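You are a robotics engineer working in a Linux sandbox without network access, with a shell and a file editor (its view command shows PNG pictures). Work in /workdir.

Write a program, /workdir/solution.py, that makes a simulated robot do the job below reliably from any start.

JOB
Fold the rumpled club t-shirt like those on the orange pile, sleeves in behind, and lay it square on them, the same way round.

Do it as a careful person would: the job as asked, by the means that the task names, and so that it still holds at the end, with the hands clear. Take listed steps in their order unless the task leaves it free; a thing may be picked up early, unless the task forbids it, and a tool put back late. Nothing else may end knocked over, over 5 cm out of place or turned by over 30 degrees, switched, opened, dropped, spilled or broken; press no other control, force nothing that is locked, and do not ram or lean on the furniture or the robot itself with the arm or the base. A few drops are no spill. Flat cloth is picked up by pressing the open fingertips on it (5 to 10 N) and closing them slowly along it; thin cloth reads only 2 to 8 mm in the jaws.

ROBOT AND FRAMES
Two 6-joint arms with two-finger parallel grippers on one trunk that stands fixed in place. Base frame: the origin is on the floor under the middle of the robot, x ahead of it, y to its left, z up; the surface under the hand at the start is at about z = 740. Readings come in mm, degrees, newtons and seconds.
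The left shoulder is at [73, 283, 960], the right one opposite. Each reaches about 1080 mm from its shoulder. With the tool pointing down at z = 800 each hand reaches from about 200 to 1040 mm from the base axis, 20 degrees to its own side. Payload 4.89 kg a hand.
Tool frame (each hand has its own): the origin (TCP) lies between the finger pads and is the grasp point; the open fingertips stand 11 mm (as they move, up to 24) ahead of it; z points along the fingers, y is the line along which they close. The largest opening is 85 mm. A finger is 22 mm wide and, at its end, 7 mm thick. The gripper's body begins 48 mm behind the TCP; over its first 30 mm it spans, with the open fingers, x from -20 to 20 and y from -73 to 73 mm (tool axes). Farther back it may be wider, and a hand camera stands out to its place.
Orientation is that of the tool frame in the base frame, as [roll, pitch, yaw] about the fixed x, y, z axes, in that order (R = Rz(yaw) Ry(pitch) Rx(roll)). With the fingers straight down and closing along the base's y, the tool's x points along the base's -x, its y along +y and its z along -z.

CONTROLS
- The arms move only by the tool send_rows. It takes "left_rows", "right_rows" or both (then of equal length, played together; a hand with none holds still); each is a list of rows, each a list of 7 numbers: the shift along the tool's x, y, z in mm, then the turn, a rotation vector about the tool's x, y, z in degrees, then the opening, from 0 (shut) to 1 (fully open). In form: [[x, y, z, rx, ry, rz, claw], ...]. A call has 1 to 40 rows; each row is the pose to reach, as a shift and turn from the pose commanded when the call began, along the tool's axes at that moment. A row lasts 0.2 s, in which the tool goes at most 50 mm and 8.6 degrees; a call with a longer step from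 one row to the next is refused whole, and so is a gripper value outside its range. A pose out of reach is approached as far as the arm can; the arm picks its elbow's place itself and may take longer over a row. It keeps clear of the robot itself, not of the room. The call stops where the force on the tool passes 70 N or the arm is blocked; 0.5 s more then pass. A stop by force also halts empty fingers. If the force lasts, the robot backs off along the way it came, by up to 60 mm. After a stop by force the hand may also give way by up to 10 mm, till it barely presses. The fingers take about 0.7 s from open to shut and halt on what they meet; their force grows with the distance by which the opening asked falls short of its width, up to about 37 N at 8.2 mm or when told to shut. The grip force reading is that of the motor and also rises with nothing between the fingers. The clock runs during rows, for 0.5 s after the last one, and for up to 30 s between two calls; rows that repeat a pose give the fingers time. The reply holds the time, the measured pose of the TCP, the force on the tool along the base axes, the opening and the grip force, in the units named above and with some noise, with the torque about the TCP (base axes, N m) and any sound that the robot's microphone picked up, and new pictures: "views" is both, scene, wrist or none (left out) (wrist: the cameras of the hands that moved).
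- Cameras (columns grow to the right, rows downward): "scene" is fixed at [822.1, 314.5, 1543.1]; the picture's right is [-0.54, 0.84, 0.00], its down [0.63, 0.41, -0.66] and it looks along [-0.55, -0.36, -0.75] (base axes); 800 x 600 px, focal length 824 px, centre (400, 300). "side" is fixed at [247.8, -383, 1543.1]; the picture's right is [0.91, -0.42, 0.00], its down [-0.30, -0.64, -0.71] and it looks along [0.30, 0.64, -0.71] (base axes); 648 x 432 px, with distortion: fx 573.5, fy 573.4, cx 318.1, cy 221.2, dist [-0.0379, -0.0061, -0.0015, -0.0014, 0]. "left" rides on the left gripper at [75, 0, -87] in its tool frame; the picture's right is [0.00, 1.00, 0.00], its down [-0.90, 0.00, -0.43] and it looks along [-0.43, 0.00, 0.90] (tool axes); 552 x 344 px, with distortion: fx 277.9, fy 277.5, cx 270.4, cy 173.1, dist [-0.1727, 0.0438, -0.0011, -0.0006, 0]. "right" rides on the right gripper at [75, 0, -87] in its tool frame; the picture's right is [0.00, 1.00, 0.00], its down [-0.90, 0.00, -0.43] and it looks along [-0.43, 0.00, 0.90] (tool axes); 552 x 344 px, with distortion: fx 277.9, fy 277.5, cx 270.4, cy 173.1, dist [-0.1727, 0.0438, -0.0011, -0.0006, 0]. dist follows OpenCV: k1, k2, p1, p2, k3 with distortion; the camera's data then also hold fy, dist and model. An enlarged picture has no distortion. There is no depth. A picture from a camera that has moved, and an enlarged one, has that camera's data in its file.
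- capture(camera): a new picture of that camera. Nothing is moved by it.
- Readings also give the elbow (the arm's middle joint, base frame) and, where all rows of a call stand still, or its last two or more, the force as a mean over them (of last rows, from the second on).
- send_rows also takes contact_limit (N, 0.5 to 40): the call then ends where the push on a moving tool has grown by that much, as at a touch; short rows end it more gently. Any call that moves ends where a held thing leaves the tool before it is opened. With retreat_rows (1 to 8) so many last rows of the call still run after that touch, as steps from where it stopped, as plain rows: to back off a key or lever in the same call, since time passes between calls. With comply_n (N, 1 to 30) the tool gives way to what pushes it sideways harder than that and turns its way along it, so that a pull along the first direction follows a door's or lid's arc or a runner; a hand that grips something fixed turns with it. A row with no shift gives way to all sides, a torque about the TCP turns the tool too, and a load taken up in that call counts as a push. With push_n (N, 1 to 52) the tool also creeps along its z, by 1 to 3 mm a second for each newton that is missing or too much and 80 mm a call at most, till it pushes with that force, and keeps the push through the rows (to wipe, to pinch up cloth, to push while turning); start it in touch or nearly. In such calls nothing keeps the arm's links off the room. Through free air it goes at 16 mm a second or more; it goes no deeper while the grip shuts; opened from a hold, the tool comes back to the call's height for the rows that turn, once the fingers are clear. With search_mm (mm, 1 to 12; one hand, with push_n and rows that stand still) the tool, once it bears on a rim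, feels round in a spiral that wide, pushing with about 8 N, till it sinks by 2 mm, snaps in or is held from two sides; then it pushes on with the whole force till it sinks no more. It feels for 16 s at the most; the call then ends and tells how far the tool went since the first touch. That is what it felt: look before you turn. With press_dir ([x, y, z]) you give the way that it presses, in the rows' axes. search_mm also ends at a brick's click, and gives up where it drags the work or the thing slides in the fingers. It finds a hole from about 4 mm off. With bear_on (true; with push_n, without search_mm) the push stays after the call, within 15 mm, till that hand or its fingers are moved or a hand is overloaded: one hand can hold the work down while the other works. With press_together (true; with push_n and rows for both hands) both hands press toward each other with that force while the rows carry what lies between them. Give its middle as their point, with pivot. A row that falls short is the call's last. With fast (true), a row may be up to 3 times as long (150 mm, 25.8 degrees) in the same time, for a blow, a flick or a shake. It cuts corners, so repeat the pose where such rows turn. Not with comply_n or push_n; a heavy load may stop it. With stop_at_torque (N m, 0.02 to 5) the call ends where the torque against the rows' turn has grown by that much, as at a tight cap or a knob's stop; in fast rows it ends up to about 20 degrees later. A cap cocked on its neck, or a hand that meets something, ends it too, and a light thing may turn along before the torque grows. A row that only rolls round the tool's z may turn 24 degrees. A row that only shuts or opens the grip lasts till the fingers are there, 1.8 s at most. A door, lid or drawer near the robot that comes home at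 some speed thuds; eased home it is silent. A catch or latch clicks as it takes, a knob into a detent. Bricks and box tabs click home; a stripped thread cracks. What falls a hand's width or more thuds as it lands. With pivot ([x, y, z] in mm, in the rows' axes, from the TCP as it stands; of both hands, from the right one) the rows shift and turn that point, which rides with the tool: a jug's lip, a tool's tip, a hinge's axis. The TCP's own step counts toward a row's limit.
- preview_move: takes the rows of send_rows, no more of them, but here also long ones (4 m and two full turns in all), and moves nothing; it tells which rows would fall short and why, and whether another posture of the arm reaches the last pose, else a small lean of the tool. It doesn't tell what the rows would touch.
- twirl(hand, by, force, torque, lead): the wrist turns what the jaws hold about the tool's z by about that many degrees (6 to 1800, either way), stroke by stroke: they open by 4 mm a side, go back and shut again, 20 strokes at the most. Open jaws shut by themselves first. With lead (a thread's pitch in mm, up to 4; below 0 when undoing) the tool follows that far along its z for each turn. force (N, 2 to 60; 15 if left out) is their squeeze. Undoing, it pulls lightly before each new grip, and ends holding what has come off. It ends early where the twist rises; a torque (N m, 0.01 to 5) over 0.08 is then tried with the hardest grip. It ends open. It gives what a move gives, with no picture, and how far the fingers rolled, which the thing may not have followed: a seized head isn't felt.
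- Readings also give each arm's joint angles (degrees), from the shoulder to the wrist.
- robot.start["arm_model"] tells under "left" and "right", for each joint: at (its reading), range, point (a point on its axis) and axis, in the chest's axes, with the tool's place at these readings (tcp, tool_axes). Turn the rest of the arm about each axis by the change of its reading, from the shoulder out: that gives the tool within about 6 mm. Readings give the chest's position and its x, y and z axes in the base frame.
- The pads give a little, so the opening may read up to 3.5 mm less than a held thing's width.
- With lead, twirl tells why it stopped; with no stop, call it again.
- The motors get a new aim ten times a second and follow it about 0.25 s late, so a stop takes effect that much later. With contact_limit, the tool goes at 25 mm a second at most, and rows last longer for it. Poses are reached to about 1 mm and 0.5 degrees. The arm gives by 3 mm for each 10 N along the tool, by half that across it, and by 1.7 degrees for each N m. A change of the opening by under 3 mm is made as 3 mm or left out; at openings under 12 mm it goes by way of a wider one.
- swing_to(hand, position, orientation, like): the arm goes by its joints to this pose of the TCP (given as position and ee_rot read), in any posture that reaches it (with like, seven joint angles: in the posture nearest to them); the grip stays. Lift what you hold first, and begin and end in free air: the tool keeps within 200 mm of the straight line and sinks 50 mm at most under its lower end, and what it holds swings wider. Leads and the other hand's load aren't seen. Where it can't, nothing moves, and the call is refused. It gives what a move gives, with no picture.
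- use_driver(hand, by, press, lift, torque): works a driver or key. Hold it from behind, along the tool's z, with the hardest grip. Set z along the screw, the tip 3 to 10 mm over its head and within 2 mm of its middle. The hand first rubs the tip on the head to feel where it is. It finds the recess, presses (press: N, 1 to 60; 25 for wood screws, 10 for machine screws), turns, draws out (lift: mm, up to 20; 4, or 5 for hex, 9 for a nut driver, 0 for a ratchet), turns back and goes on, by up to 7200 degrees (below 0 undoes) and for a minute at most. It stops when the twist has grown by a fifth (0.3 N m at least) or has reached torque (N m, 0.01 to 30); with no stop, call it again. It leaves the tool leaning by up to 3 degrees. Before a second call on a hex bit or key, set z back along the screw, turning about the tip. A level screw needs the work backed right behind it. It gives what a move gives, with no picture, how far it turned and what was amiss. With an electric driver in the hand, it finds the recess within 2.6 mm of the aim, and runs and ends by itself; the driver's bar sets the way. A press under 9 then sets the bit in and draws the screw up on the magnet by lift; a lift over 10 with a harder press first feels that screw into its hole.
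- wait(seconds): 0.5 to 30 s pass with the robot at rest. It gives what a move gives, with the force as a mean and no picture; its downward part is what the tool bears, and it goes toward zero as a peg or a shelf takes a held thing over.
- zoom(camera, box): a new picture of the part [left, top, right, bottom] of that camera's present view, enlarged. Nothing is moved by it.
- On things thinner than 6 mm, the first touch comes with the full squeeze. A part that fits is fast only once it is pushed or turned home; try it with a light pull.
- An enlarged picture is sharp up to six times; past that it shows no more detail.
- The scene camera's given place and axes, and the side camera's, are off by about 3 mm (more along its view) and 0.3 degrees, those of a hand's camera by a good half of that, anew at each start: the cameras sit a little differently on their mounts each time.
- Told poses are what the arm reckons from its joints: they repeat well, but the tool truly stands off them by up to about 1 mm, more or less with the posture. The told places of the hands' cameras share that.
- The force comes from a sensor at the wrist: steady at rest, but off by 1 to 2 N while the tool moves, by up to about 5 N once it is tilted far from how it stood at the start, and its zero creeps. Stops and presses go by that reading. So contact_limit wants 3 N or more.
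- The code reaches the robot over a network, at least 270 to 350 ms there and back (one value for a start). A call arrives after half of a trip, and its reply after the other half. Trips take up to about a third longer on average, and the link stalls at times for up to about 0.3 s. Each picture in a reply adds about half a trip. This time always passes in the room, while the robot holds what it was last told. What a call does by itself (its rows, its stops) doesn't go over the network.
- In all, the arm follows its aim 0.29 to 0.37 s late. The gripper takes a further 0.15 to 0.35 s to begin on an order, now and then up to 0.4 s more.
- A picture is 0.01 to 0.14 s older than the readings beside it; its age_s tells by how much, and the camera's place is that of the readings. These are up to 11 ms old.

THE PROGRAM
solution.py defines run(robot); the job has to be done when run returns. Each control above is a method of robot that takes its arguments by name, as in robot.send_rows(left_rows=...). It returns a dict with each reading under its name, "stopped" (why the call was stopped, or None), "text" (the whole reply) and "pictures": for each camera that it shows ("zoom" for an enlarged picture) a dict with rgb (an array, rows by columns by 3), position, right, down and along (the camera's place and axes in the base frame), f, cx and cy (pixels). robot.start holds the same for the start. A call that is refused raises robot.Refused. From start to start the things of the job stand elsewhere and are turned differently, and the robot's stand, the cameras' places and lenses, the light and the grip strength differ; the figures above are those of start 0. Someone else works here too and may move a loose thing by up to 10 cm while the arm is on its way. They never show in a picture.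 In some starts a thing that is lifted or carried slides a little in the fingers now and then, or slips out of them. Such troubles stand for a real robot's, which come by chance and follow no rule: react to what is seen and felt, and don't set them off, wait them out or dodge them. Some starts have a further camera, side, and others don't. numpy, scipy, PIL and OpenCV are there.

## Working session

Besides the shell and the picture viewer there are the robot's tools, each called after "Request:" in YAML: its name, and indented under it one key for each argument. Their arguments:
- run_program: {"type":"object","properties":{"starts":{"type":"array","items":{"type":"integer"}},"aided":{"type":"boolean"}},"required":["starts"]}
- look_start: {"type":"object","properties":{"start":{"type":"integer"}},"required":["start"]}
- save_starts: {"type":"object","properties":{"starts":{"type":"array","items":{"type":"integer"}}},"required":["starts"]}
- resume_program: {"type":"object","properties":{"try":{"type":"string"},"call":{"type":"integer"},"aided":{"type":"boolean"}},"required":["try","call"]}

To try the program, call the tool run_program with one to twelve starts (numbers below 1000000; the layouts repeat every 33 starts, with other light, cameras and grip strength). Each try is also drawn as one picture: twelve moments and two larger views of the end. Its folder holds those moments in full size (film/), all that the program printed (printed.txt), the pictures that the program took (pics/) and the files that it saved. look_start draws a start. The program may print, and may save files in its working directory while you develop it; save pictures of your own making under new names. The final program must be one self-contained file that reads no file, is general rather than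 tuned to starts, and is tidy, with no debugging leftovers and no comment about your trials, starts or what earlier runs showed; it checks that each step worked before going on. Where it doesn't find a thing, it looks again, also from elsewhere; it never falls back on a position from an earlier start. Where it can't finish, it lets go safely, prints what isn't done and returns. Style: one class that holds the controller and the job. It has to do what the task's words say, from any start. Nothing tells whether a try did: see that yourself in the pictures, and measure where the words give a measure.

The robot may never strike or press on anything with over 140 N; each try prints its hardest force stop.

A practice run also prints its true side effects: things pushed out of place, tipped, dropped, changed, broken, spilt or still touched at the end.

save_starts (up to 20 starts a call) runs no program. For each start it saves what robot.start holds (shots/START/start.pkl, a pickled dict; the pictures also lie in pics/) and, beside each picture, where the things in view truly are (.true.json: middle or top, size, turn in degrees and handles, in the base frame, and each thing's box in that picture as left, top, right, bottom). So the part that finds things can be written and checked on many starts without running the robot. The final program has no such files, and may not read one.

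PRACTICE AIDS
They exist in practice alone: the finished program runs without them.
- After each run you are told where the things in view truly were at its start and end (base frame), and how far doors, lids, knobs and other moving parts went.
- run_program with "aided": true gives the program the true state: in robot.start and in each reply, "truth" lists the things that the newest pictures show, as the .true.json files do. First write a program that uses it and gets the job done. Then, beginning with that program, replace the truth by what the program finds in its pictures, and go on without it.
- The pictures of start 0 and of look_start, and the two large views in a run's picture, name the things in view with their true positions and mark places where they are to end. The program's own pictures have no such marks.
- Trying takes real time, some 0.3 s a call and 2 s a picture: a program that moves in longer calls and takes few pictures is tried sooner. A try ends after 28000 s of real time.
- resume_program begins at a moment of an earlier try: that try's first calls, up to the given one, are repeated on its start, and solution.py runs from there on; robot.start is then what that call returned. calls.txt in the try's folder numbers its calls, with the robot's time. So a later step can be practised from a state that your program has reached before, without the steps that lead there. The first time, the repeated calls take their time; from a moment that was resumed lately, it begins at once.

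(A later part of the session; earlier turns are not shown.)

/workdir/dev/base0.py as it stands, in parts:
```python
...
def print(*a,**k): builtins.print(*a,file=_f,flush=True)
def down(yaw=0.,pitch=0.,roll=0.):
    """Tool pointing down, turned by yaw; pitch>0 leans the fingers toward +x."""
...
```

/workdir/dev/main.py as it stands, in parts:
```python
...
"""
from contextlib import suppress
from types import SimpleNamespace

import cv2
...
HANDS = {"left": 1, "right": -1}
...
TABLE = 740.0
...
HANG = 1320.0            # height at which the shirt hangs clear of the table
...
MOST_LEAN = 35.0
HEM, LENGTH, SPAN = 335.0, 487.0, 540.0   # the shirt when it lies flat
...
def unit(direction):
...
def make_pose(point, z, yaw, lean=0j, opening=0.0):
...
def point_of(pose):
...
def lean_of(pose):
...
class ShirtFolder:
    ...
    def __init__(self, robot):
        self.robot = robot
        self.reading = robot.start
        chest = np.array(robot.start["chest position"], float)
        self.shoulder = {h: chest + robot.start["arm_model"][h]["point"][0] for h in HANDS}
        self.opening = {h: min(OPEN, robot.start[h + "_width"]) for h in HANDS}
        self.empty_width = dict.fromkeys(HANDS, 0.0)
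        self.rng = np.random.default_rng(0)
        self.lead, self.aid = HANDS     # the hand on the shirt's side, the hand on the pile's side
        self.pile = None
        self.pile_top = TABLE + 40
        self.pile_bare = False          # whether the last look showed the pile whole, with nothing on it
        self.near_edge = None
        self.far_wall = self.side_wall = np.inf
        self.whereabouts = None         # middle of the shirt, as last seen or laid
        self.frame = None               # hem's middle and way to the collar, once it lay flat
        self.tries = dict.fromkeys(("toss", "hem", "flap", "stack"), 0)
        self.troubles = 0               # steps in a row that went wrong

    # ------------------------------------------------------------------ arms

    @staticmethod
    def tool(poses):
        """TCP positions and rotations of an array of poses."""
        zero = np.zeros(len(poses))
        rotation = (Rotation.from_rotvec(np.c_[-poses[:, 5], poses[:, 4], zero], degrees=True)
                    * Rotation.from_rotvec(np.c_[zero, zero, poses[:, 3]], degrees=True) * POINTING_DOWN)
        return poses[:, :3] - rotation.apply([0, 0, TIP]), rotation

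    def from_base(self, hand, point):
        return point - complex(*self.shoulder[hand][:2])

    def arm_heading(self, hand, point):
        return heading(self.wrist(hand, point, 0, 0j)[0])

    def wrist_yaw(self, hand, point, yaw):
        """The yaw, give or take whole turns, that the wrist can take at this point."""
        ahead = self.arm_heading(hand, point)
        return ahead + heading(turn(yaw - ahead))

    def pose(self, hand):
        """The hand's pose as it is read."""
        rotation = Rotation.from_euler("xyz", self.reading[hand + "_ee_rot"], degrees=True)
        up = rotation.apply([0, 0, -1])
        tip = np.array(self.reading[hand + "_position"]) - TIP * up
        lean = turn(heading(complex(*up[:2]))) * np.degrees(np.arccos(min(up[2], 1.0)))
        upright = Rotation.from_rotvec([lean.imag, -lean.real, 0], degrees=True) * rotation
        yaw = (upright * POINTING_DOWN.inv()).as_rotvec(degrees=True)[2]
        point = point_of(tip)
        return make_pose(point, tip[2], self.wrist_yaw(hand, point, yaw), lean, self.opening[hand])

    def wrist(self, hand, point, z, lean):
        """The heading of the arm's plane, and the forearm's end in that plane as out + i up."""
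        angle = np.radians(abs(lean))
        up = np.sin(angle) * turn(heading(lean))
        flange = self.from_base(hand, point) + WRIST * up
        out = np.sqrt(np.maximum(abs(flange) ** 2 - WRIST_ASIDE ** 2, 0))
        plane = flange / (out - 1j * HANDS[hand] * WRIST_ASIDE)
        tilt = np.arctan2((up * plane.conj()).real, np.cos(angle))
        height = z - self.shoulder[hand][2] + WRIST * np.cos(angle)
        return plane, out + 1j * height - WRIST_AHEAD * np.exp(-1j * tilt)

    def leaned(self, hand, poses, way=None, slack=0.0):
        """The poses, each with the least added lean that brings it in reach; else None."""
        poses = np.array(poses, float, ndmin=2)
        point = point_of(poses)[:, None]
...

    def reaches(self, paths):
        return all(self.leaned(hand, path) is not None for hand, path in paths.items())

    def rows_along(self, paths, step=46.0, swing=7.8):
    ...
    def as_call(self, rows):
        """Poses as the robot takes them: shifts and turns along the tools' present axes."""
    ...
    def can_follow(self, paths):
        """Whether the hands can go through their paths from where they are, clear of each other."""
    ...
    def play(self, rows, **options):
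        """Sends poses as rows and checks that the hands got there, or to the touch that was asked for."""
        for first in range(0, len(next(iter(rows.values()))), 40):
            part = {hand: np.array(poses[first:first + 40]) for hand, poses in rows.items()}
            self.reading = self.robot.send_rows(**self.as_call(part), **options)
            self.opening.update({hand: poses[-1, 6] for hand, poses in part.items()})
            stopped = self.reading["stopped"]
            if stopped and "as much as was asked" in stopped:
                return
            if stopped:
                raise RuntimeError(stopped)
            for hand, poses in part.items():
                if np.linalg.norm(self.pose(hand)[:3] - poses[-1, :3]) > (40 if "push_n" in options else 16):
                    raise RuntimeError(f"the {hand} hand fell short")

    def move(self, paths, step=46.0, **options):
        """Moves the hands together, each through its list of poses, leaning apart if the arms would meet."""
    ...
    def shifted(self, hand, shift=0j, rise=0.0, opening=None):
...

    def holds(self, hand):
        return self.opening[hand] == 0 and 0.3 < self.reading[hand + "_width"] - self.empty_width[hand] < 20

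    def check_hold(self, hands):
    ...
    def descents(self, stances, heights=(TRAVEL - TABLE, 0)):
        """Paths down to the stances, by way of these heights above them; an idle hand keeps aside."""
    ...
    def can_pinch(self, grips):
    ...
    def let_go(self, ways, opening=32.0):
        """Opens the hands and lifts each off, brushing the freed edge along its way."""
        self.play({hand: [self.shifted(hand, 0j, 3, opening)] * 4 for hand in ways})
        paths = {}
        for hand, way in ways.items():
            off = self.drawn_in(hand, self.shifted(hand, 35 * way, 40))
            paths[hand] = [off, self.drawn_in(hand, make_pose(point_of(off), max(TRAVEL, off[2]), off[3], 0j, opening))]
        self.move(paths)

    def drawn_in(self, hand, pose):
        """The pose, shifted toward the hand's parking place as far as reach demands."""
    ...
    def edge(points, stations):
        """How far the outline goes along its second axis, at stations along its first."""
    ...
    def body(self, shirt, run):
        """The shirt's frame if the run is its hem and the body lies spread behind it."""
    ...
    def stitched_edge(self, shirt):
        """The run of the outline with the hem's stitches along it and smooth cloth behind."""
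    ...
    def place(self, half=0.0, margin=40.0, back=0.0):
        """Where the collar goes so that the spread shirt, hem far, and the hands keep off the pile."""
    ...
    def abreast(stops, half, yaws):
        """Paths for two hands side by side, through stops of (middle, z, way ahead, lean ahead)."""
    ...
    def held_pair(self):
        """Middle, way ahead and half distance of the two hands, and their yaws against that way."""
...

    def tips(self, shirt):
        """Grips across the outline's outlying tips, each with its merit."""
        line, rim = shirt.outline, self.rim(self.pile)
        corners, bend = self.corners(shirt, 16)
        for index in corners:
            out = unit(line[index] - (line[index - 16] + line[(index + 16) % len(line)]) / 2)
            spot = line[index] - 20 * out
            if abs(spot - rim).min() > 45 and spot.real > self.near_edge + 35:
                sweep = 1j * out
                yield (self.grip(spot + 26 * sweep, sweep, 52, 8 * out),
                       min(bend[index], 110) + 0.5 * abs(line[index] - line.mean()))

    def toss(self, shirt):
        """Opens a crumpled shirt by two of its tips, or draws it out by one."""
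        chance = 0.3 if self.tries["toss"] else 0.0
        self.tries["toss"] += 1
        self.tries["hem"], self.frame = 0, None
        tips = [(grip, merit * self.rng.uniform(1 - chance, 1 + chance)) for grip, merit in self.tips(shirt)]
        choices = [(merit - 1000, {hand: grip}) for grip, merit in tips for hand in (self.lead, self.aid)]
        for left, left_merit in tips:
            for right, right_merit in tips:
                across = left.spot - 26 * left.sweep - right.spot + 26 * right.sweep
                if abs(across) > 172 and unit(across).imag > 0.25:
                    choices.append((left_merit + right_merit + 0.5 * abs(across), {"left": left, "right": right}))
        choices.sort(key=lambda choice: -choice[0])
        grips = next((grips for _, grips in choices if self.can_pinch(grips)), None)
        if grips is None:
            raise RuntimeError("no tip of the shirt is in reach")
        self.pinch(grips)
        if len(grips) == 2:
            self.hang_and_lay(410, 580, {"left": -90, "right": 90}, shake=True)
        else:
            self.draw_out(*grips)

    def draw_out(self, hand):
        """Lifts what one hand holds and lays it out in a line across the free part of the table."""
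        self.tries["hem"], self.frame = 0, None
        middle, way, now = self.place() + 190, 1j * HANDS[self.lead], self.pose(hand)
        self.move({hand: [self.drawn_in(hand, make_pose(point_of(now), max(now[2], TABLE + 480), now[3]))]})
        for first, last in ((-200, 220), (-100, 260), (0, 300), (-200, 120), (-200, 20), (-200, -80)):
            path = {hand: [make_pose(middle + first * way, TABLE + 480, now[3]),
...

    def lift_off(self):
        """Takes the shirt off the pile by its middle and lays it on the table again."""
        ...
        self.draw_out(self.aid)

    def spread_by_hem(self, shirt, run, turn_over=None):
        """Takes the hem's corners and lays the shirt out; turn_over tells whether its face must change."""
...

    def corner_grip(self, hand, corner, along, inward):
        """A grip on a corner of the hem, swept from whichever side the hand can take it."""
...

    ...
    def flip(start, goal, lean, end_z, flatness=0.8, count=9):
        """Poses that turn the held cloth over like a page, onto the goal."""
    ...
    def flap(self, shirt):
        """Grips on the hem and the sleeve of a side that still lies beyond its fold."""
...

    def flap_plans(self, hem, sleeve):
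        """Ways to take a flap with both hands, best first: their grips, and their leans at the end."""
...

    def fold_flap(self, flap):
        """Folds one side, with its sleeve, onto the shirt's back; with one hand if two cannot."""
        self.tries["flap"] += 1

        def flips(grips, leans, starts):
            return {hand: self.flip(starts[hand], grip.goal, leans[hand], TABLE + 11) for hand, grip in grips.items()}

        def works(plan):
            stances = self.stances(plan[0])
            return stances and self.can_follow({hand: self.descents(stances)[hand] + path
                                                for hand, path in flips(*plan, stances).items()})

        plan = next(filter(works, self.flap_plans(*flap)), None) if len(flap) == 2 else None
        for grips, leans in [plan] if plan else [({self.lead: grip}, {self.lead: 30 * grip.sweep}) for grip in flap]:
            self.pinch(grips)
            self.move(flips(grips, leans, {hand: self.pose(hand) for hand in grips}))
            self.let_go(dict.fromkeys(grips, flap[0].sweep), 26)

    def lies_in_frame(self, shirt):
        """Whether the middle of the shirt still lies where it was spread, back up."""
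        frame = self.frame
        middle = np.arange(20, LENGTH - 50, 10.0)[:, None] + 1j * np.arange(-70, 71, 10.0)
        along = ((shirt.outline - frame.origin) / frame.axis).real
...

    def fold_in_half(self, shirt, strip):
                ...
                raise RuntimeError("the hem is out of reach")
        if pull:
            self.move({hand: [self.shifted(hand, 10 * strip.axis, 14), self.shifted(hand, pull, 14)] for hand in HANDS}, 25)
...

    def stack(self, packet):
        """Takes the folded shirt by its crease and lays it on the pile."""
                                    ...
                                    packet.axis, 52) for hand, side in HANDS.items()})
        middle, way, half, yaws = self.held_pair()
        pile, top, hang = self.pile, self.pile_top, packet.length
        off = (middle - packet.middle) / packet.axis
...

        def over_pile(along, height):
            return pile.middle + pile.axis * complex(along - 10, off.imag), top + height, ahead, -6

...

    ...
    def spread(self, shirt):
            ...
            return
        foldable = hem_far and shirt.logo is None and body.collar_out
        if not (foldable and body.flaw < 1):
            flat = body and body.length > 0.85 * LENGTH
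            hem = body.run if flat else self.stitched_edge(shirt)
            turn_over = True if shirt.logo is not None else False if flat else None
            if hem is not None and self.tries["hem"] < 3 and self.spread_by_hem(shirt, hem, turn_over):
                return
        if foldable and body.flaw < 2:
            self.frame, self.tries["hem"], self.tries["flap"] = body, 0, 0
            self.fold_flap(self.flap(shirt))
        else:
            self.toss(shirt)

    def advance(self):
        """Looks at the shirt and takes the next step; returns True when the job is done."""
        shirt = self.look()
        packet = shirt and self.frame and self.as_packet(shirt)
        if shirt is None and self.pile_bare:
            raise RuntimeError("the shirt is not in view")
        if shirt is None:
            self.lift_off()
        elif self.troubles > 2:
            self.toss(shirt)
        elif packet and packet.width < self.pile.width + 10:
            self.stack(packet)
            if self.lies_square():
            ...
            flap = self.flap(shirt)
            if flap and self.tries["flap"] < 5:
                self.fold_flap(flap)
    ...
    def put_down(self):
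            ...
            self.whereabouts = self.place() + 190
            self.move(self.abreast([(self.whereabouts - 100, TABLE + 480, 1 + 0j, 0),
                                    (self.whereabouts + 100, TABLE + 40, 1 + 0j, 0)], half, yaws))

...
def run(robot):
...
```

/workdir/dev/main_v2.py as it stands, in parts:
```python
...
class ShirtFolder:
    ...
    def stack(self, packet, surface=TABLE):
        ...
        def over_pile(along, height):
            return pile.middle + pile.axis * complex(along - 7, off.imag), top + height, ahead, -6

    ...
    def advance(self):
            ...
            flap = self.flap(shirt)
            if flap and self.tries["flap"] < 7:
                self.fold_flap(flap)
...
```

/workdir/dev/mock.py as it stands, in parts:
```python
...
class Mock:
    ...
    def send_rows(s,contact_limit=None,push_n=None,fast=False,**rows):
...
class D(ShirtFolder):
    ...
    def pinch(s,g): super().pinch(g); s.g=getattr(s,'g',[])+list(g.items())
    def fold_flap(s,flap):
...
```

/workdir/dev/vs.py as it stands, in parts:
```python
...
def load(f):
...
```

View /workdir/pics/a.png

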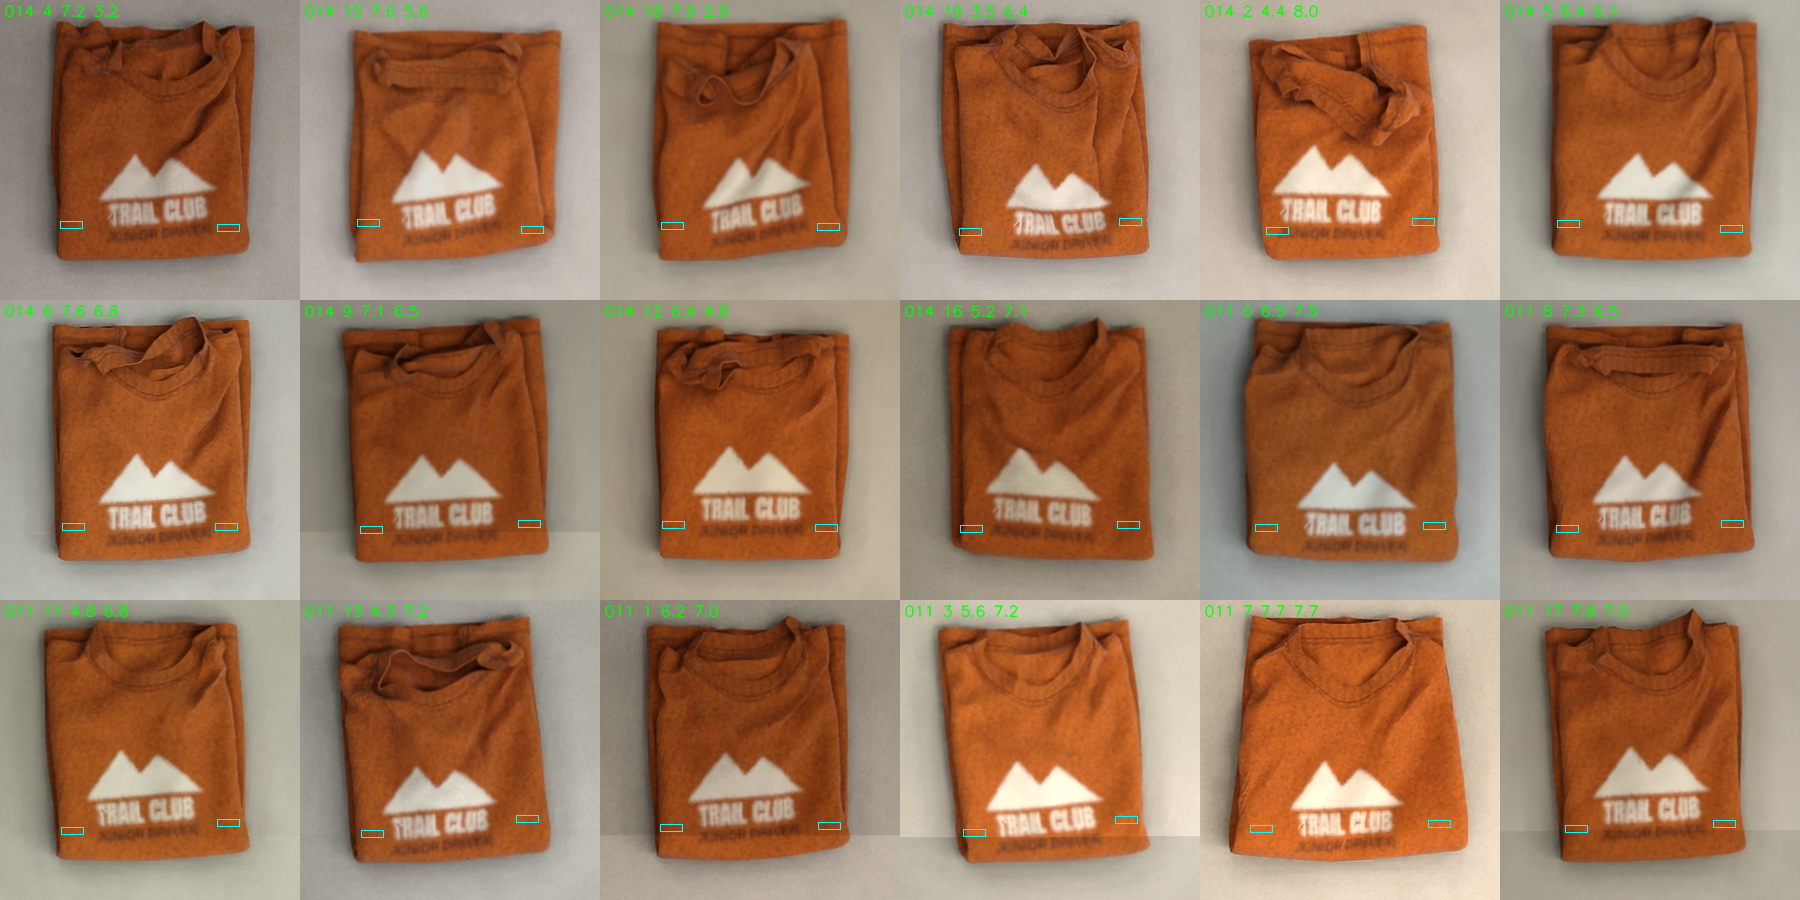

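```bash
cd /workdir/dev; for k in 15 18 2 4 5; do echo == $k; awk '/EVENT fold_in_half/,/EVENT stack/' ../runs/014_start$k/log.txt | grep -E "play|preview" | head -9 | cut -c1-170; done; python3 - <<'E'
import json
L=json.load(open('layouts.json'))
for k,v in L.items(): print(k,v['pile'],v['yaw'],v['heap'],v['left'])
E
```

```text
== 15
[317 412]   play 13   | l [526, 400, 867, -87, -3, 0] w49.6 g0 F[1, 0, 0] | r [533, 246, 868, 93, -3, 0] w50.4 g0 F[0, -1, 0]
[319 414]   play 2   | l [525, 401, 793, -87, -3, 0] w49.6 g0 F[0, 0, 0] | r [531, 248, 793, 93, -3, 0] w50.4 g0 F[0, 0, 1]
[320 418]   play 3 {'contact_limit': 14}  | l [525, 400, 740, -87, -3, 0] w50.1 g1 F[0, 1, 6] | r [532, 246, 739, 93, -3, 0] w50.4 g1 F[0, -1, 5]
[321 421]   play 10 {'push_n': 6}  | l [549, 401, 744, -88, -3, 0] w6.7 g13 F[-2, 0, 6] | r [556, 249, 743, 93, -3, 0] w4.5 g35 F[-2, 0, 6]
[323 423]   play 4   | l [470, 398, 755, -87, -3, 0] w6.7 g12 F[1, 0, 0] | r [477, 244, 754, 93, -3, 0] w4.5 g35 F[1, 0, -1]
[325 430]   play 24   | l [836, 415, 763, -87, 10, 0] w6.7 g13 F[0, 0, 0] | r [844, 263, 762, 93, -21, -27] w4.5 g35 F[-1, 1, 0]
[326 431]   play 4   | l [836, 415, 765, -87, 10, 0] w31.6 g0 F[1, 0, 0] | r [844, 263, 766, 93, -21, -27] w32.5 g0 F[-1, 0, 0]
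[328 433]   play 4   | l [870, 418, 869, -87, 0, 0] w31.6 g0 F[1, 1, -1] | r [860, 236, 869, 93, -26, -22] w32.5 g0 F[0, 0, -2]
[330 438]   play 14   | l [698, 361, 1266, 0, 4, 0] w85.1 g0 F[1, 0, -1] | r [695, -63, 1130, 0, 10, -1] w85.1 g0 F[-1, 0, 1]
== 18
[204 236]   play 12   | l [444, 467, 868, -87, -3, 0] w49.5 g0 F[1, 0, 1] | r [466, 314, 870, 93, -3, -1] w49.9 g0 F[0, 0, 0]
[206 238]   play 2   | l [443, 467, 793, -87, -3, 0] w49.5 g0 F[1, -1, 1] | r [465, 313, 793, 93, -3, 0] w49.9 g0 F[-1, 0, 0]
[207 242]   play 3 {'contact_limit': 14}  | l [443, 466, 739, -87, -3, 0] w49.9 g0 F[0, 0, 5] | r [465, 313, 741, 93, -3, 0] w49.9 g1 F[-1, -1, 6]
[208 245]   play 10 {'push_n': 6}  | l [467, 466, 744, -87, -3, 0] w4.8 g10 F[-2, -1, 6] | r [490, 314, 743, 93, -3, 0] w4.0 g34 F[-3, 0, 5]
[209 252]   play 2   | l [467, 466, 745, -87, -3, 0] w4.4 g10 F[0, -1, 2]
[211 254]   play 3   | l [418, 465, 756, -87, -3, 0] w4.4 g9 F[1, -1, 0] | r [440, 312, 755, 93, -3, 0] w4.0 g34 F[0, 0, -2]
[213 260]   play 24   | l [790, 480, 762, -87, 10, 0] w4.4 g9 F[0, -1, 1] | r [781, 326, 762, 92, -18, -29] w4.0 g34 F[0, 0, -1]
[214 262]   play 4   | l [790, 480, 766, -87, 10, 0] w32.3 g0 F[0, -1, -1] | r [781, 326, 764, 92, -18, -29] w31.7 g0 F[0, 0, 0]
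[216 264]   play 4   | l [824, 481, 870, -87, 0, 0] w32.3 g0 F[1, 0, 0] | r [806, 305, 869, 92, -25, -25] w31.7 g0 F[0, 0, -2]
== 2
[157 180]   play 12   | l [443, 308, 869, -92, -3, 0] w50.0 g0 F[0, 0, 0] | r [492, 153, 869, 89, -3, 0] w49.6 g0 F[0, 0, 0]
[159 182]   play 2   | l [444, 307, 793, -91, -3, 0] w50.0 g0 F[1, 0, 0] | r [494, 153, 793, 88, -3, 0] w49.6 g0 F[0, 0, 0]
[160 185]   play 3 {'contact_limit': 14}  | l [444, 308, 739, -92, -3, 0] w50.0 g0 F[0, 0, 1] | r [493, 152, 742, 89, -3, 0] w50.4 g1 F[0, 1, 9]
[161 189]   play 10 {'push_n': 6}  | l [468, 307, 742, -92, -3, 0] w4.0 g9 F[-2, 0, 6] | r [517, 152, 744, 89, -3, 0] w4.0 g35 F[-2, 0, 7]
[162 196]   play 2   | l [468, 307, 743, -92, -3, 0] w4.0 g9 F[0, 0, 2]
[164 201]   play 18   | l [848, 299, 760, -92, 10, 0] w4.0 g9 F[0, 0, 0] | r [791, 145, 761, 89, 0, -8] w4.0 g35 F[0, 0, 1]
[165 202]   play 4   | l [848, 300, 763, -92, 10, 0] w32.0 g0 F[0, 0, 0] | r [791, 145, 763, 89, 0, -8] w32.0 g0 F[0, 0, 0]
[167 204]   play 4   | l [882, 300, 870, -92, 0, 0] w32.0 g0 F[0, 0, 0] | r [826, 144, 870, 89, -10, -8] w32.0 g0 F[1, 0, 0]
[169 208]   play 12   | l [687, 290, 1265, 0, 3, 0] w85.2 g0 F[0, 0, 0] | r [708, -157, 1130, 0, 14, 0] w85.2 g0 F[-1, 0, 0]
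== 4
[161 193]   play 12   | l [395, 140, 869, -89, -3, 0] w50.4 g0 F[0, 0, 0] | r [378, -16, 867, 91, -3, 0] w49.6 g0 F[0, 0, 0]
[163 195]   play 2   | l [396, 138, 793, -89, -3, 0] w50.4 g0 F[0, 0, 1] | r [379, -15, 793, 91, -3, 0] w49.6 g0 F[0, 0, 1]
[164 198]   play 3 {'contact_limit': 14}  | l [396, 139, 739, -89, -3, 0] w50.4 g1 F[0, 0, 5] | r [380, -14, 739, 91, -3, 0] w50.0 g0 F[0, 0, 5]
[165 202]   play 10 {'push_n': 6}  | l [420, 140, 743, -89, -3, 0] w3.6 g34 F[-2, -1, 6] | r [404, -14, 744, 91, -3, 0] w4.0 g34 F[-2, 0, 6]
[167 207]   play 18   | l [790, 144, 759, -89, 10, 0] w3.6 g34 F[1, 0, 2] | r [810, -10, 759, 91, 10, 0] w4.0 g34 F[0, 0, 2]
[168 209]   play 4   | l [790, 144, 761, -89, 10, 0] w31.6 g0 F[0, 0, 1] | r [810, -10, 762, 91, 10, 0] w31.6 g0 F[0, 0, 0]
[170 212]   play 4   | l [825, 145, 871, -89, 0, 0] w31.6 g0 F[0, 0, 0] | r [845, -9, 870, 91, 0, 0] w32.0 g0 F[0, 0, 0]
[172 216]   play 12   | l [656, 190, 1264, 0, 5, 0] w84.8 g0 F[0, 0, 0] | r [558, -396, 1130, 0, 14, 0] w85.2 g0 F[1, 0, 0]
== 5
[156 182]   play 12   | l [351, 142, 870, -91, -3, 0] w50.5 g0 F[1, 0, 1] | r [328, -14, 868, 89, -3, 0] w49.9 g0 F[0, 0, 0]
[158 184]   play 2   | l [354, 140, 794, -91, -3, 0] w50.5 g0 F[0, 0, 1] | r [331, -13, 793, 89, -3, 0] w49.9 g0 F[0, 0, 1]
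[159 187]   play 3 {'contact_limit': 14}  | l [355, 140, 739, -91, -3, 0] w50.8 g1 F[0, 0, 6] | r [330, -13, 739, 89, -3, 0] w49.9 g0 F[-1, 0, 4]
[160 191]   play 10 {'push_n': 6}  | l [378, 140, 744, -91, -3, 0] w4.1 g40 F[-2, 0, 7] | r [354, -13, 744, 89, -3, 0] w3.5 g40 F[-3, 0, 6]
[162 196]   play 18   | l [748, 134, 760, -91, 10, 0] w4.1 g40 F[0, 0, 2] | r [766, -20, 762, 89, 10, 0] w3.5 g39 F[-1, -1, 1]
[163 198]   play 4   | l [748, 135, 762, -91, 10, 0] w31.9 g0 F[1, 0, 0] | r [766, -21, 764, 89, 10, 0] w31.6 g0 F[0, 0, 0]
[165 200]   play 4   | l [783, 134, 870, -91, 0, 0] w31.9 g0 F[1, 0, 0] | r [802, -21, 869, 89, 0, 0] w31.6 g0 F[0, 0, 0]
[167 203]   play 12   | l [633, 169, 1264, 0, 7, 0] w84.7 g0 F[0, 0, 0] | r [476, -365, 1131, 0, 14, 0] w85.3 g0 F[0, -1, 0]
0 [430.0, -277.0] -68.0 [500.0, -5.0] 656
1 [477.0, -376.0] -89.0 [534.0, 68.0] 650
2 [682.0, -155.0] -85.0 [665.0, 166.0] 804
3 [437.0, -427.0] -98.0 [486.0, -82.0] 548
4 [527.0, -395.0] -82.0 [645.0, 58.0] 650
5 [442.0, -366.0] -94.0 [471.0, -42.0] 600
6 [550.0, -370.0] -80.0 [510.0, 107.0] 648
7 [457.0, -344.0] -68.0 [518.0, -10.0] 648
8 [530.0, -318.0] -100.0 [607.0, -55.0] 598
9 [559.0, -252.0] -58.0 [523.0, 169.0] 748
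10 [566.0, -214.0] -93.0 [630.0, 278.0] 848
11 [450.0, -385.0] -97.0 [552.0, -52.0] 602
12 [541.0, -295.0] -88.0 [429.0, 67.0] 652
13 [437.0, -286.0] -100.0 [495.0, 17.0] 648
14 [671.0, -288.0] -95.0 [614.0, 192.0] 748
15 [696.0, -17.0] -66.0 [771.0, 313.0] 896
16 [361.0, -287.0] -90.0 [542.0, -8.0] 650
17 [504.0, -303.0] -103.0 [620.0, 114.0] 756
18 [704.0, 29.0] -66.0 [640.0, 340.0] 996
19 [445.0, -349.0] -107.0 [608.0, 35.0] 596
```

```bash
cd /workdir/dev; cp main.py main_v3.py; python3 - <<'E'
s=open('main.py').read()
def rep(a,b,n=1):
    global s
    assert s.count(a)==n,(s.count(a),a)
    s=s.replace(a,b)
def between(a,b,new):
    global s
    i=s.index(a); j=s.index(b,i)
    s=s[:i]+new+s[j:]

rep('''        self.tries = dict.fromkeys(("toss", "hem", "flap", "stack"), 0)
''','''        self.last_held = []             # where the hands last set the cloth down
        self.tries = dict.fromkeys(("toss", "hem", "flap", "bite", "stack"), 0)
''')
rep('''            self.reading = self.robot.send_rows(**self.as_call(part), **options)
            self.opening''','''            try:
                self.reading = self.robot.send_rows(**self.as_call(part), **options)
            except (RuntimeError, self.robot.Refused):
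                self.reading = self.robot.wait(seconds=0.5)     # a call that breaks off may still have moved the arms
            self.opening''')
rep('''            stopped = self.reading["stopped"]''','''            stopped = self.reading.get("stopped")''')
rep('''    def reaches(self, paths):
        return all(self.leaned(hand, path) is not None for hand, path in paths.items())
''','''    def reaches(self, paths, lean=MOST_LEAN):
        """Whether each hand gets to all poses of its path with no more than this lean."""
        reached = [self.leaned(hand, path) for hand, path in paths.items()]
        return all(poses is not None and abs(lean_of(poses)).max() < lean + 0.1 for poses in reached)
''')
rep('''    def holds(self, hand):
        return self.opening[hand] == 0 and 0.3 < self.reading[hand + "_width"] - self.empty_width[hand] < 20
''','''    def thickness(self, hand):
        return self.reading[hand + "_width"] - self.empty_width[hand]

    def holds(self, hand):
        return self.opening[hand] == 0 and 0.3 < self.thickness(hand) < 20
''')
rep('''        self.play({hand: [self.shifted(hand, 0j, 3, opening)] * 4 for hand in ways})
''','''        self.last_held = [point_of(self.pose(hand)) for hand in ways]
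        self.play({hand: [self.shifted(hand, 0j, 3, opening)] * 4 for hand in ways})
''')
between('''    @staticmethod
    def lay_stops(''','''    def tips(self, shirt):''','''    @staticmethod
    def lay_stops(start, length):
        """The hands' way from hanging the cloth over the start to setting its held edge down."""
        return [(start - 85, TABLE + length + 50, 1, 10), (start + 10, TABLE + length - 35, 1, 10),
                (start + length - 35, TABLE + 30, 1, 10), (start + length, TABLE + 12, 1, 10)]

    def lay_start(self, length, half, yaws):
        """The start of the roomiest lay that both hands reach; None if there is none."""
        for margin, back in [(40, 0), (30, 0)] + [(22, back) for back in range(0, 200, 10)]:
            start = self.place(half, margin, back)
            if self.can_follow(self.abreast([(start, HANG, 1, 0)] + self.lay_stops(start, length), half, yaws)):
                return start
        return None

    def hang_and_lay(self, length, widest, yaws=None, shake=False):
        """Lifts what both hands hold, pulls it taut, and lays it out away from the robot."""
        middle, way, half, held_yaws = self.held_pair()
        lift = self.abreast([(middle, TABLE + 110, way, 0)], half, held_yaws)
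        yaws = yaws or held_yaws
        start = self.lay_start(length, half, yaws)
        if start is None:
            raise RuntimeError("there is no place in reach to lay the shirt out")
        hanging = [(start, HANG - 40, 1, 0)]
        up = self.abreast(hanging, half, yaws)
        self.move({hand: [self.drawn_in(hand, *lift[hand])] + up[hand] for hand in HANDS})
        self.check_hold(HANDS)
        self.move(self.abreast(hanging, max(half, widest / 2), yaws), contact_limit=3.5)
        half = self.held_pair()[2] - 3
        start = self.lay_start(length, half, yaws) or start
        if shake:
            self.move(self.abreast([(start, HANG - drop, 1, 0) for drop in (145, 0) * 3], half, yaws), 148, fast=True)
        self.move(self.abreast(self.lay_stops(start, length), half, yaws))
        self.check_hold(HANDS)
        self.whereabouts = start + length / 2
        self.let_go(dict.fromkeys(HANDS, 1))

''')
between('''    def tips(self, shirt):''','''    def lift_off(self):''','''    def tips(self, shirt):
        """Grips across the outline's outlying tips; each has the tip's place and its merit."""
        line, rim = shirt.outline, self.rim(self.pile)
        corners, bend = self.corners(shirt, 16)
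        chance = 0.15 if self.tries["toss"] else 0.0
        for index in corners:
            out = unit(line[index] - (line[index - 16] + line[(index + 16) % len(line)]) / 2)
            tip = line[index] - 20 * out
            if abs(tip - rim).min() > 45 and tip.real > self.near_edge + 35:
                grip = self.grip(tip + 26j * out, 1j * out, 52, 8 * out)
                grip.tip, grip.held_before = tip, any(abs(tip - held) < 70 for held in self.last_held)
                grip.merit = min(bend[index], 110) + 0.5 * abs(line[index] - line.mean())
                grip.merit *= self.rng.uniform(1 - chance, 1 + chance)
                yield grip

    def toss_choices(self, tips):
        """Grips for a toss, best first: two fresh tips about a hem apart, at the worst a single tip."""
        choices = [(tip.merit - 100 * tip.held_before - 2000, {hand: tip})
                   for tip in tips for hand in (self.lead, self.aid)]
        for left, right in permutations(tips, 2):
            across = left.tip - right.tip
            if abs(across) > 172 and unit(across).imag > -0.4:
                merit = left.merit + right.merit - 0.5 * abs(abs(across) - HEM) - 200 * (unit(across).imag < 0.25)
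                merit -= (0, 50, 1000)[left.held_before + right.held_before]
                choices.append((merit, {"left": left, "right": right}))
        return [grips for _, grips in sorted(choices, key=lambda choice: -choice[0])]

    def toss(self, tips):
        """Opens the shirt by two of these tips, or draws it out by one."""
        grips = next(filter(self.can_pinch, self.toss_choices(list(tips))), None)
        self.tries["toss"] += 1
        self.tries["hem"], self.frame = 0, None
        if grips is None:
            raise RuntimeError("no tip of the shirt is in reach")
        self.pinch(grips)
        if len(grips) == 2:
            self.hang_and_lay(410, 580, {"left": -90, "right": 90}, shake=True)
        else:
            self.draw_out(*grips)

    def draw_out(self, hand):
        """Lifts what one hand holds and lays it out in a line, away from the pile."""
        self.tries["hem"], self.frame = 0, None
        side, now = HANDS[self.lead], self.pose(hand)
        start = complex(self.place().real + 170, side * max(-150, (side * self.rim(self.pile).imag).max() + 120))
        self.move({hand: [self.drawn_in(hand, make_pose(point_of(now), max(now[2], TABLE + 480), now[3]))]})
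        for first, last in ((0, 420), (100, 460), (200, 500), (0, 320), (0, 220), (0, 120)):
            path = {hand: [make_pose(start + 1j * side * first, TABLE + 480, now[3]),
                           make_pose(start + 1j * side * last, TABLE + 40, now[3])]}
            if self.can_follow(path):
                break
        self.move(path)
        self.whereabouts = start + 1j * side * (first + last) / 2
        self.let_go({hand: 1j * side})

''')
between('''    def spread_by_hem(''','''    def corner_grip(''','''    def hem_corners(self, shirt, run, turn_over):
        """Each hand's corner of the hem, with the ways along the hem and into the cloth."""
        line, corners = shirt.outline, {}
        for hand, end in zip(("left", "right") if turn_over else ("right", "left"), (1, -1)):
            corner, onward = line[run[::end][[0, 22]]]
            along = unit(onward - corner)
            corners[hand] = corner, along, 1j * end * along
        return corners

    def spread_by_hem(self, corners):
        """Takes the hem's corners and lays the shirt out; False if the hands cannot."""
        grips = {hand: self.corner_grip(hand, *corner) for hand, corner in corners.items()}
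        if not (unit(grips["left"].spot - grips["right"].spot).imag > -0.4 and self.can_pinch(grips)
                and self.lay_start(LENGTH - 20, HEM / 2 - 15, {"left": -90, "right": 90})):
            return False
        self.tries["hem"] += 1
        self.pinch(grips)
        self.hang_and_lay(LENGTH - 20, HEM, shake=self.tries["hem"] > 2)
        return True

''')
between('''    def flap_plans(''','''    def lies_in_frame(''','''    def fold_flap(self, flap):
        """Folds a side, with its sleeve, onto the shirt's back; only its first part if two hands cannot."""
        self.tries["flap"] += 1
        grips = dict(zip((self.lead, self.aid), flap))

        def flips(starts, leans):
            return {hand: self.flip(starts[hand], grip.goal, lean * grip.sweep, TABLE + 11)
                    for (hand, grip), lean in zip(grips.items(), leans)}

        def works(leans):
            return self.can_follow({hand: self.descents(stances)[hand] + path
                                    for hand, path in flips(stances, leans).items()})

        stances = len(grips) == 2 and self.stances(grips)
        leans = stances and next(filter(works, ((30, 30), (10, 30), (30, 10), (10, 10))), None)
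        if not leans:
            grips, leans = {self.lead: flap[0]}, (30,)
        self.pinch(grips)
        self.move(flips({hand: self.pose(hand) for hand in grips}, leans))
        self.let_go(dict.fromkeys(grips, flap[0].sweep), 26)

''')
between('''        self.pinch(grips)
        pull = 0j''','''        if pull:''','''        for pull in np.arange(0, max(strip.middle.real - self.near_edge - 80, 1), 10) * strip.axis:
            if self.reaches({hand: [make_pose(goal + pull, TABLE + 60, 0)] for hand, goal in goals.items()}, 2):
                break
        self.pinch(grips)
''')
between('''    def stack(self, packet):''','''        middle, way, half, yaws = self.held_pair()
        pile, top, hang''','''    def take_by_crease(self, shirt, packet):
        """Pinches both ends of the crease through all layers; returns how far along the packet they are held."""
        local = (shirt.outline - packet.middle) / packet.axis
        stations = np.arange(20, 45, 5.0) - packet.length / 2
        left, right = self.edge(local, stations).min(), -self.edge(local.conj(), stations).min()
        asides = (left + right) / 2 + np.array([1, -1]) * max((left - right) / 2 - 20, 74)
        crease = -self.edge(-1j * local, asides)
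        held = crease.max() + 31 + 5 * self.tries["bite"]
        self.pinch({hand: self.grip(packet.middle + packet.axis * complex(held, aside), packet.axis,
                                    held - crease.min() + 21) for hand, aside in zip(HANDS, asides)})
        if min(map(self.thickness, HANDS)) < 3.3 and self.tries["bite"] < 2:
            self.tries["bite"] += 1
            raise RuntimeError("the crease is not held through all its layers")
        return held

    def stack(self, shirt, packet):
        """Takes the folded shirt by its crease and lays it on the pile."""
        held = self.take_by_crease(shirt, packet)
        self.tries["stack"] += 1
''')
rep("complex(along - 10, off.imag)","complex(along - 7, off.imag)")
between('''        foldable = hem_far and''','''    def advance(self):''','''        foldable = hem_far and shirt.logo is None and body.collar_out
        if not (foldable and body.flaw < 1) and self.tries["hem"] < 3:
            flat, face_up = body and body.length > 0.8 * LENGTH, shirt.logo is not None
            hem = body.run if flat else self.stitched_edge(shirt)
            if hem is not None:
                corners = self.hem_corners(shirt, hem, face_up)
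                if self.spread_by_hem(corners):
                    return
                if flat and not foldable:
                    self.turn_sideways(shirt, body, corners[self.lead][0])
                    return
                if not flat and self.spread_by_hem(self.hem_corners(shirt, hem, not face_up)):
                    return
        if foldable and body.flaw < 2:
            self.frame = body
            self.tries.update(hem=0, flap=0, bite=0)
            self.fold_flap(self.flap(shirt))
        else:
            self.toss(self.tips(shirt))

''')
rep('''    def corner_grip(self''','''    def turn_sideways(self, shirt, body, corner):
        """Lays the shirt out by the side that has this corner of the hem, which then is the far one."""
        self.last_held = []
        outward = unit(corner - body.origin)
        self.toss(grip for grip in self.tips(shirt) if ((grip.tip - body.origin) / outward).real > 90)

    def corner_grip(self''')
rep('''        elif self.troubles > 2:
            self.toss(shirt)''','''        elif self.troubles > 2:
            self.toss(self.tips(shirt))''')
rep("self.stack(packet)","self.stack(shirt, packet)")
rep('self.tries["flap"] < 5','self.tries["flap"] < 7')
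rep('''(self.whereabouts - 100, TABLE + 480, 1 + 0j, 0),
                                    (self.whereabouts + 100, TABLE + 40, 1 + 0j, 0)]''','''(self.whereabouts - 100, TABLE + 480, 1, 0),
                                    (self.whereabouts + 100, TABLE + 40, 1, 0)]''')
rep("from contextlib import suppress\n","from contextlib import suppress\nfrom itertools import permutations\n")
open('main.py','w').write(s)
E
cat mock.py t3.py; grep -n "wait" mock.py
```

```text
import sys,traceback
from util import *
from main import *
import main,main_v2,os
LAY=json.load(open('layouts.json'))
NEAR={2:360,8:260,11:260,19:260,4:310,17:310,18:360,15:460}
FLAT=np.array([167j,287+177j,290+225j,392+268j,445+147j,487+56j,474,487-56j,445-147j,392-268j,290-225j,287-177j,-167j])
HEAP=np.array([445+110j,425+85j,430+20j,430-50j,470-108j,500-80j,560-85j,604-62j,590-20j,570+40j,520+85j,475+80j])-(500-5j)
class Mock:
    class Refused(Exception): pass
    def __init__(s,k):
        s.start=pickle.load(open(f'../shots/{k}/start.pkl','rb')); L=LAY[str(k)]; s.k=k
        s.near=NEAR.get(k,210); s.left=L['left']; s.pile=complex(*L['pile']); s.pa=turn(L['yaw']+90)
        s.poly=HEAP+complex(*L['heap']); s.logo=None; s.t=0; s.stitch=None
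        s.p={h:np.array(s.start[h+'_position'],float) for h in HANDS}; s.R={h:Rotation.from_euler('xyz',s.start[h+'_ee_rot'],degrees=True) for h in HANDS}
        s.c={h:1. for h in HANDS}; s.nz=0; s.awake=0; s.maxlean=0; s.top=781; s.off=0; s.np=0; s.G=main_v2.ShirtFolder(s)
    def send_rows(s,contact_limit=None,push_n=None,fast=False,**rows):
        stopped=None; out={}
        for key,rs in rows.items():
            h=key[:-5]; rs=np.array(rs); assert len(rs)<=40
            if contact_limit==8: rs=rs[:4]; stopped='the push grew by as much as was asked'
            if contact_limit==3.5: rs=rs[:1]*[.3,.3,.3,0,0,0,1]; stopped='the push grew by as much as was asked'
            full=np.vstack([np.zeros(7),rs]); m=3 if fast else 1
            d=np.linalg.norm(np.diff(full[:,:3],axis=0),axis=1).max(); Q=Rotation.from_rotvec(full[:,3:6],degrees=True)
            a=np.degrees((Q[:-1].inv()*Q[1:]).magnitude()).max()
            assert d<=50*m and a<=8.6*m,(d,a)
            RR=s.R[h]*Q; PP=s.p[h]+s.R[h].apply(full[:,:3])
            cam=(PP+RR.apply([95,0,-80]))[:,2].min()
            if cam<790: print('   camera low',h,round(cam),np.round(PP[-1]))
            s.maxlean=max(s.maxlean,np.degrees(np.arccos(-RR.apply([0,0,1])[:,2].min().clip(-1,1))),np.degrees(np.arccos(-RR.apply([0,0,1])[:,2].max().clip(-1,1))))
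            s.p[h]=PP[-1]; s.R[h]=RR[-1]; s.c[h]=rs[-1,6]; n=len(rs)
        s.t+=n*.2+1
        if any(s.c[h]==0 or s.p[h][2]<880 for h in HANDS): s.awake+=n*.2+1
        for h in HANDS:
            out.update({h+'_position':s.p[h].tolist(),h+'_ee_rot':s.R[h].as_euler('xyz',degrees=True).tolist(),h+'_width':max(s.c[h]*85,2 if s.t>3 else 0),h+'_gripper_force':30,h+'_force':[0,0,0]})
        return dict(out,t=s.t,stopped=stopped)
    def preview_move(s,**rows):
        s.t+=.4; s.np+=1; n=len(next(iter(rows.values()))); P={}
        for h in HANDS:
            rs=np.array(rows.get(h+'_rows',np.zeros((n,7)))); assert len(rs)<=40
            assert np.linalg.norm(np.diff(np.vstack([np.zeros(7),rs])[:,:3],axis=0),axis=1).sum()<4000
            RR=s.R[h]*Rotation.from_rotvec(rs[:,3:6],degrees=True); PP=s.p[h]+s.R[h].apply(rs[:,:3]); up=RR.apply([0,0,-1])
            lean=turn(heading(up[:,0]+1j*up[:,1]))*np.degrees(np.arccos(up[:,2].clip(-1,1)))
            P[h]=np.c_[PP-24*up,np.zeros(n),lean.real,lean.imag,np.zeros(n)]
        return {'text':'every row is in reach' if s.G.gaps(P).min()>30 else 'would fall short: other arm'}
    def zoom(s,camera,box):
        s.nz+=1; s.t+=.5
        R=s.R[camera]; eye=s.p[camera]+R.apply([75,0,-87]); ax=R.apply([[0,1,0],[-.903,0,-.43],[-.43,0,.903]])
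        k=552/(box[2]-box[0]); f=270*k; cx=(270-box[0])*k; cy=(173-box[1])*k
        assert box[0]>=0 and box[1]>=0 and box[2]<=552 and box[3]<=344
        def px(pts,z):
            q=(np.c_[pts.real,pts.imag,np.full(len(pts),z)]-eye)@ax.T; q[:,2]=np.maximum(q[:,2],20)
            return np.round(np.c_[f*q[:,0]/q[:,2]+cx,f*q[:,1]/q[:,2]+cy]*16).astype(np.int32)
        im=np.full((347,552,3),(100,92,80),np.uint8); fill=lambda p,z,c:cv2.fillPoly(im,[px(p,z)],c,cv2.LINE_AA,4)
        sq=np.array([1+1j,-1+1j,-1-1j,1-1j]); rect=lambda a,b:sq.real*a+1j*sq.imag*b
        fill(complex(s.near+360,s.left-700)+rect(360,700),740,(180,176,170))
        if s.poly is not None: fill(s.poly,746,(170,78,25))
        if s.logo is not None: fill(s.logo+rect(30,30),750,(220,220,210))
        if s.stitch is not None: cv2.polylines(im,[px(s.stitch,746)],False,(130,55,20),3,cv2.LINE_AA,4)
        fill(s.pile+s.pa*rect(115,102),781,(170,78,25)); fill(s.pile+s.off+s.pa*rect(115,102),s.top,(170,78,25)); fill(s.pile+s.off+s.pa*(rect(35,55)-60),s.top,(220,220,210))
        return {'pictures':{'zoom':dict(rgb=im,position=eye,right=ax[0],down=ax[1],along=ax[2],f=f,cx=cx,cy=cy)}}
class D(ShirtFolder):
    def ev(s,*a): s.events.append(' '.join(map(str,a)))
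    def hang_and_lay(s,length,widest,yaws=None,**k):
        super().hang_and_lay(length,widest,yaws,**k); m=s.robot; e=s.whereabouts+length/2+20
        if yaws: m.poly=e-np.array([0+130j,180+190j,370+190j,380-140j,250-200j,0-130j]); m.logo=None; m.stitch=e-np.array([356+190j,366-140j]); s.ev('toss',round(e.real))
        else: m.poly=e-FLAT; m.stitch=None; s.ev('hem',round(e.real))
    def drag(s,shirt,way,distance):
        super().drag(shirt,way,distance); m=s.robot; m.poly=m.poly+way*distance; s.ev('drag',round(distance))
        if m.stitch is not None: m.stitch=m.stitch+way*distance
    def pinch(s,g): super().pinch(g); s.g=getattr(s,'g',[])+list(g.items())
    def fold_flap(s,flap):
        s.g=[]; super().fold_flap(flap); m=s.robot; l=(m.poly-s.frame.origin)/s.frame.axis
        for _,g in s.g:
            q=(g.spot-s.frame.origin)/s.frame.axis
            sel=(np.sign(l.imag)==np.sign(q.imag))&((l.real>200)==(q.real>200)); l[sel]=l[sel].real+1j*l[sel].imag.clip(-98,98)
        m.poly=s.frame.origin+s.frame.axis*l; s.ev('flap',''.join(h[0] for h,_ in s.g),round(abs(s.g[-1][1].lean)))
    def fold_in_half(s,shirt,strip):
        super().fold_in_half(shirt,strip); m=s.robot; s.ev('half',round(s.whereabouts.real))
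        m.poly=s.whereabouts+strip.axis*np.array([118+97j,-118+97j,-118-97j,118-97j]); m.logo=s.whereabouts+strip.axis*60
    def stack(s,p,**k):
        super().stack(p,**k); m=s.robot; m.poly=m.logo=None; s.ev('stack'); m.top=805; m.off=40j if os.environ.get('FAIL') and s.tries['stack']==1 else 0
    def draw_out(s,hand):
        super().draw_out(hand); m=s.robot; m.poly=HEAP+s.whereabouts; m.top=781; m.off=0; m.logo=m.stitch=None; s.ev('draw',hand[0],np.round(s.whereabouts))
    def recover(s):
        s.ev('TROUBLE',sys.exc_info()[1]); s.n=getattr(s,'n',0)+1
        if s.n>1: print(''.join(traceback.format_exc(limit=-2))); raise KeyboardInterrupt
        super().recover()
for k in map(int,sys.argv[1:]):
    m=Mock(k); d=D(m); d.events=[]
    try: d.work()
    except KeyboardInterrupt: pass
    print(k,'place',np.round(d.place()),'t',round(m.t),'previews',m.np,'lean',round(m.maxlean),d.events,flush=True)
import sys,os
ks=list(map(int,sys.argv[1:])); sys.argv=['x']
from mock import *
import importlib.util
spec=importlib.util.spec_from_file_location('sol','/workdir/solution.py'); sol=importlib.util.module_from_spec(spec); spec.loader.exec_module(sol)
for k in ks:
    m=Mock(k); os.makedirs('/tmp/t3',exist_ok=True); os.chdir('/tmp/t3')
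    sol.MOST_EVENTS=3; sol.run(m); os.chdir('/workdir/dev')
```

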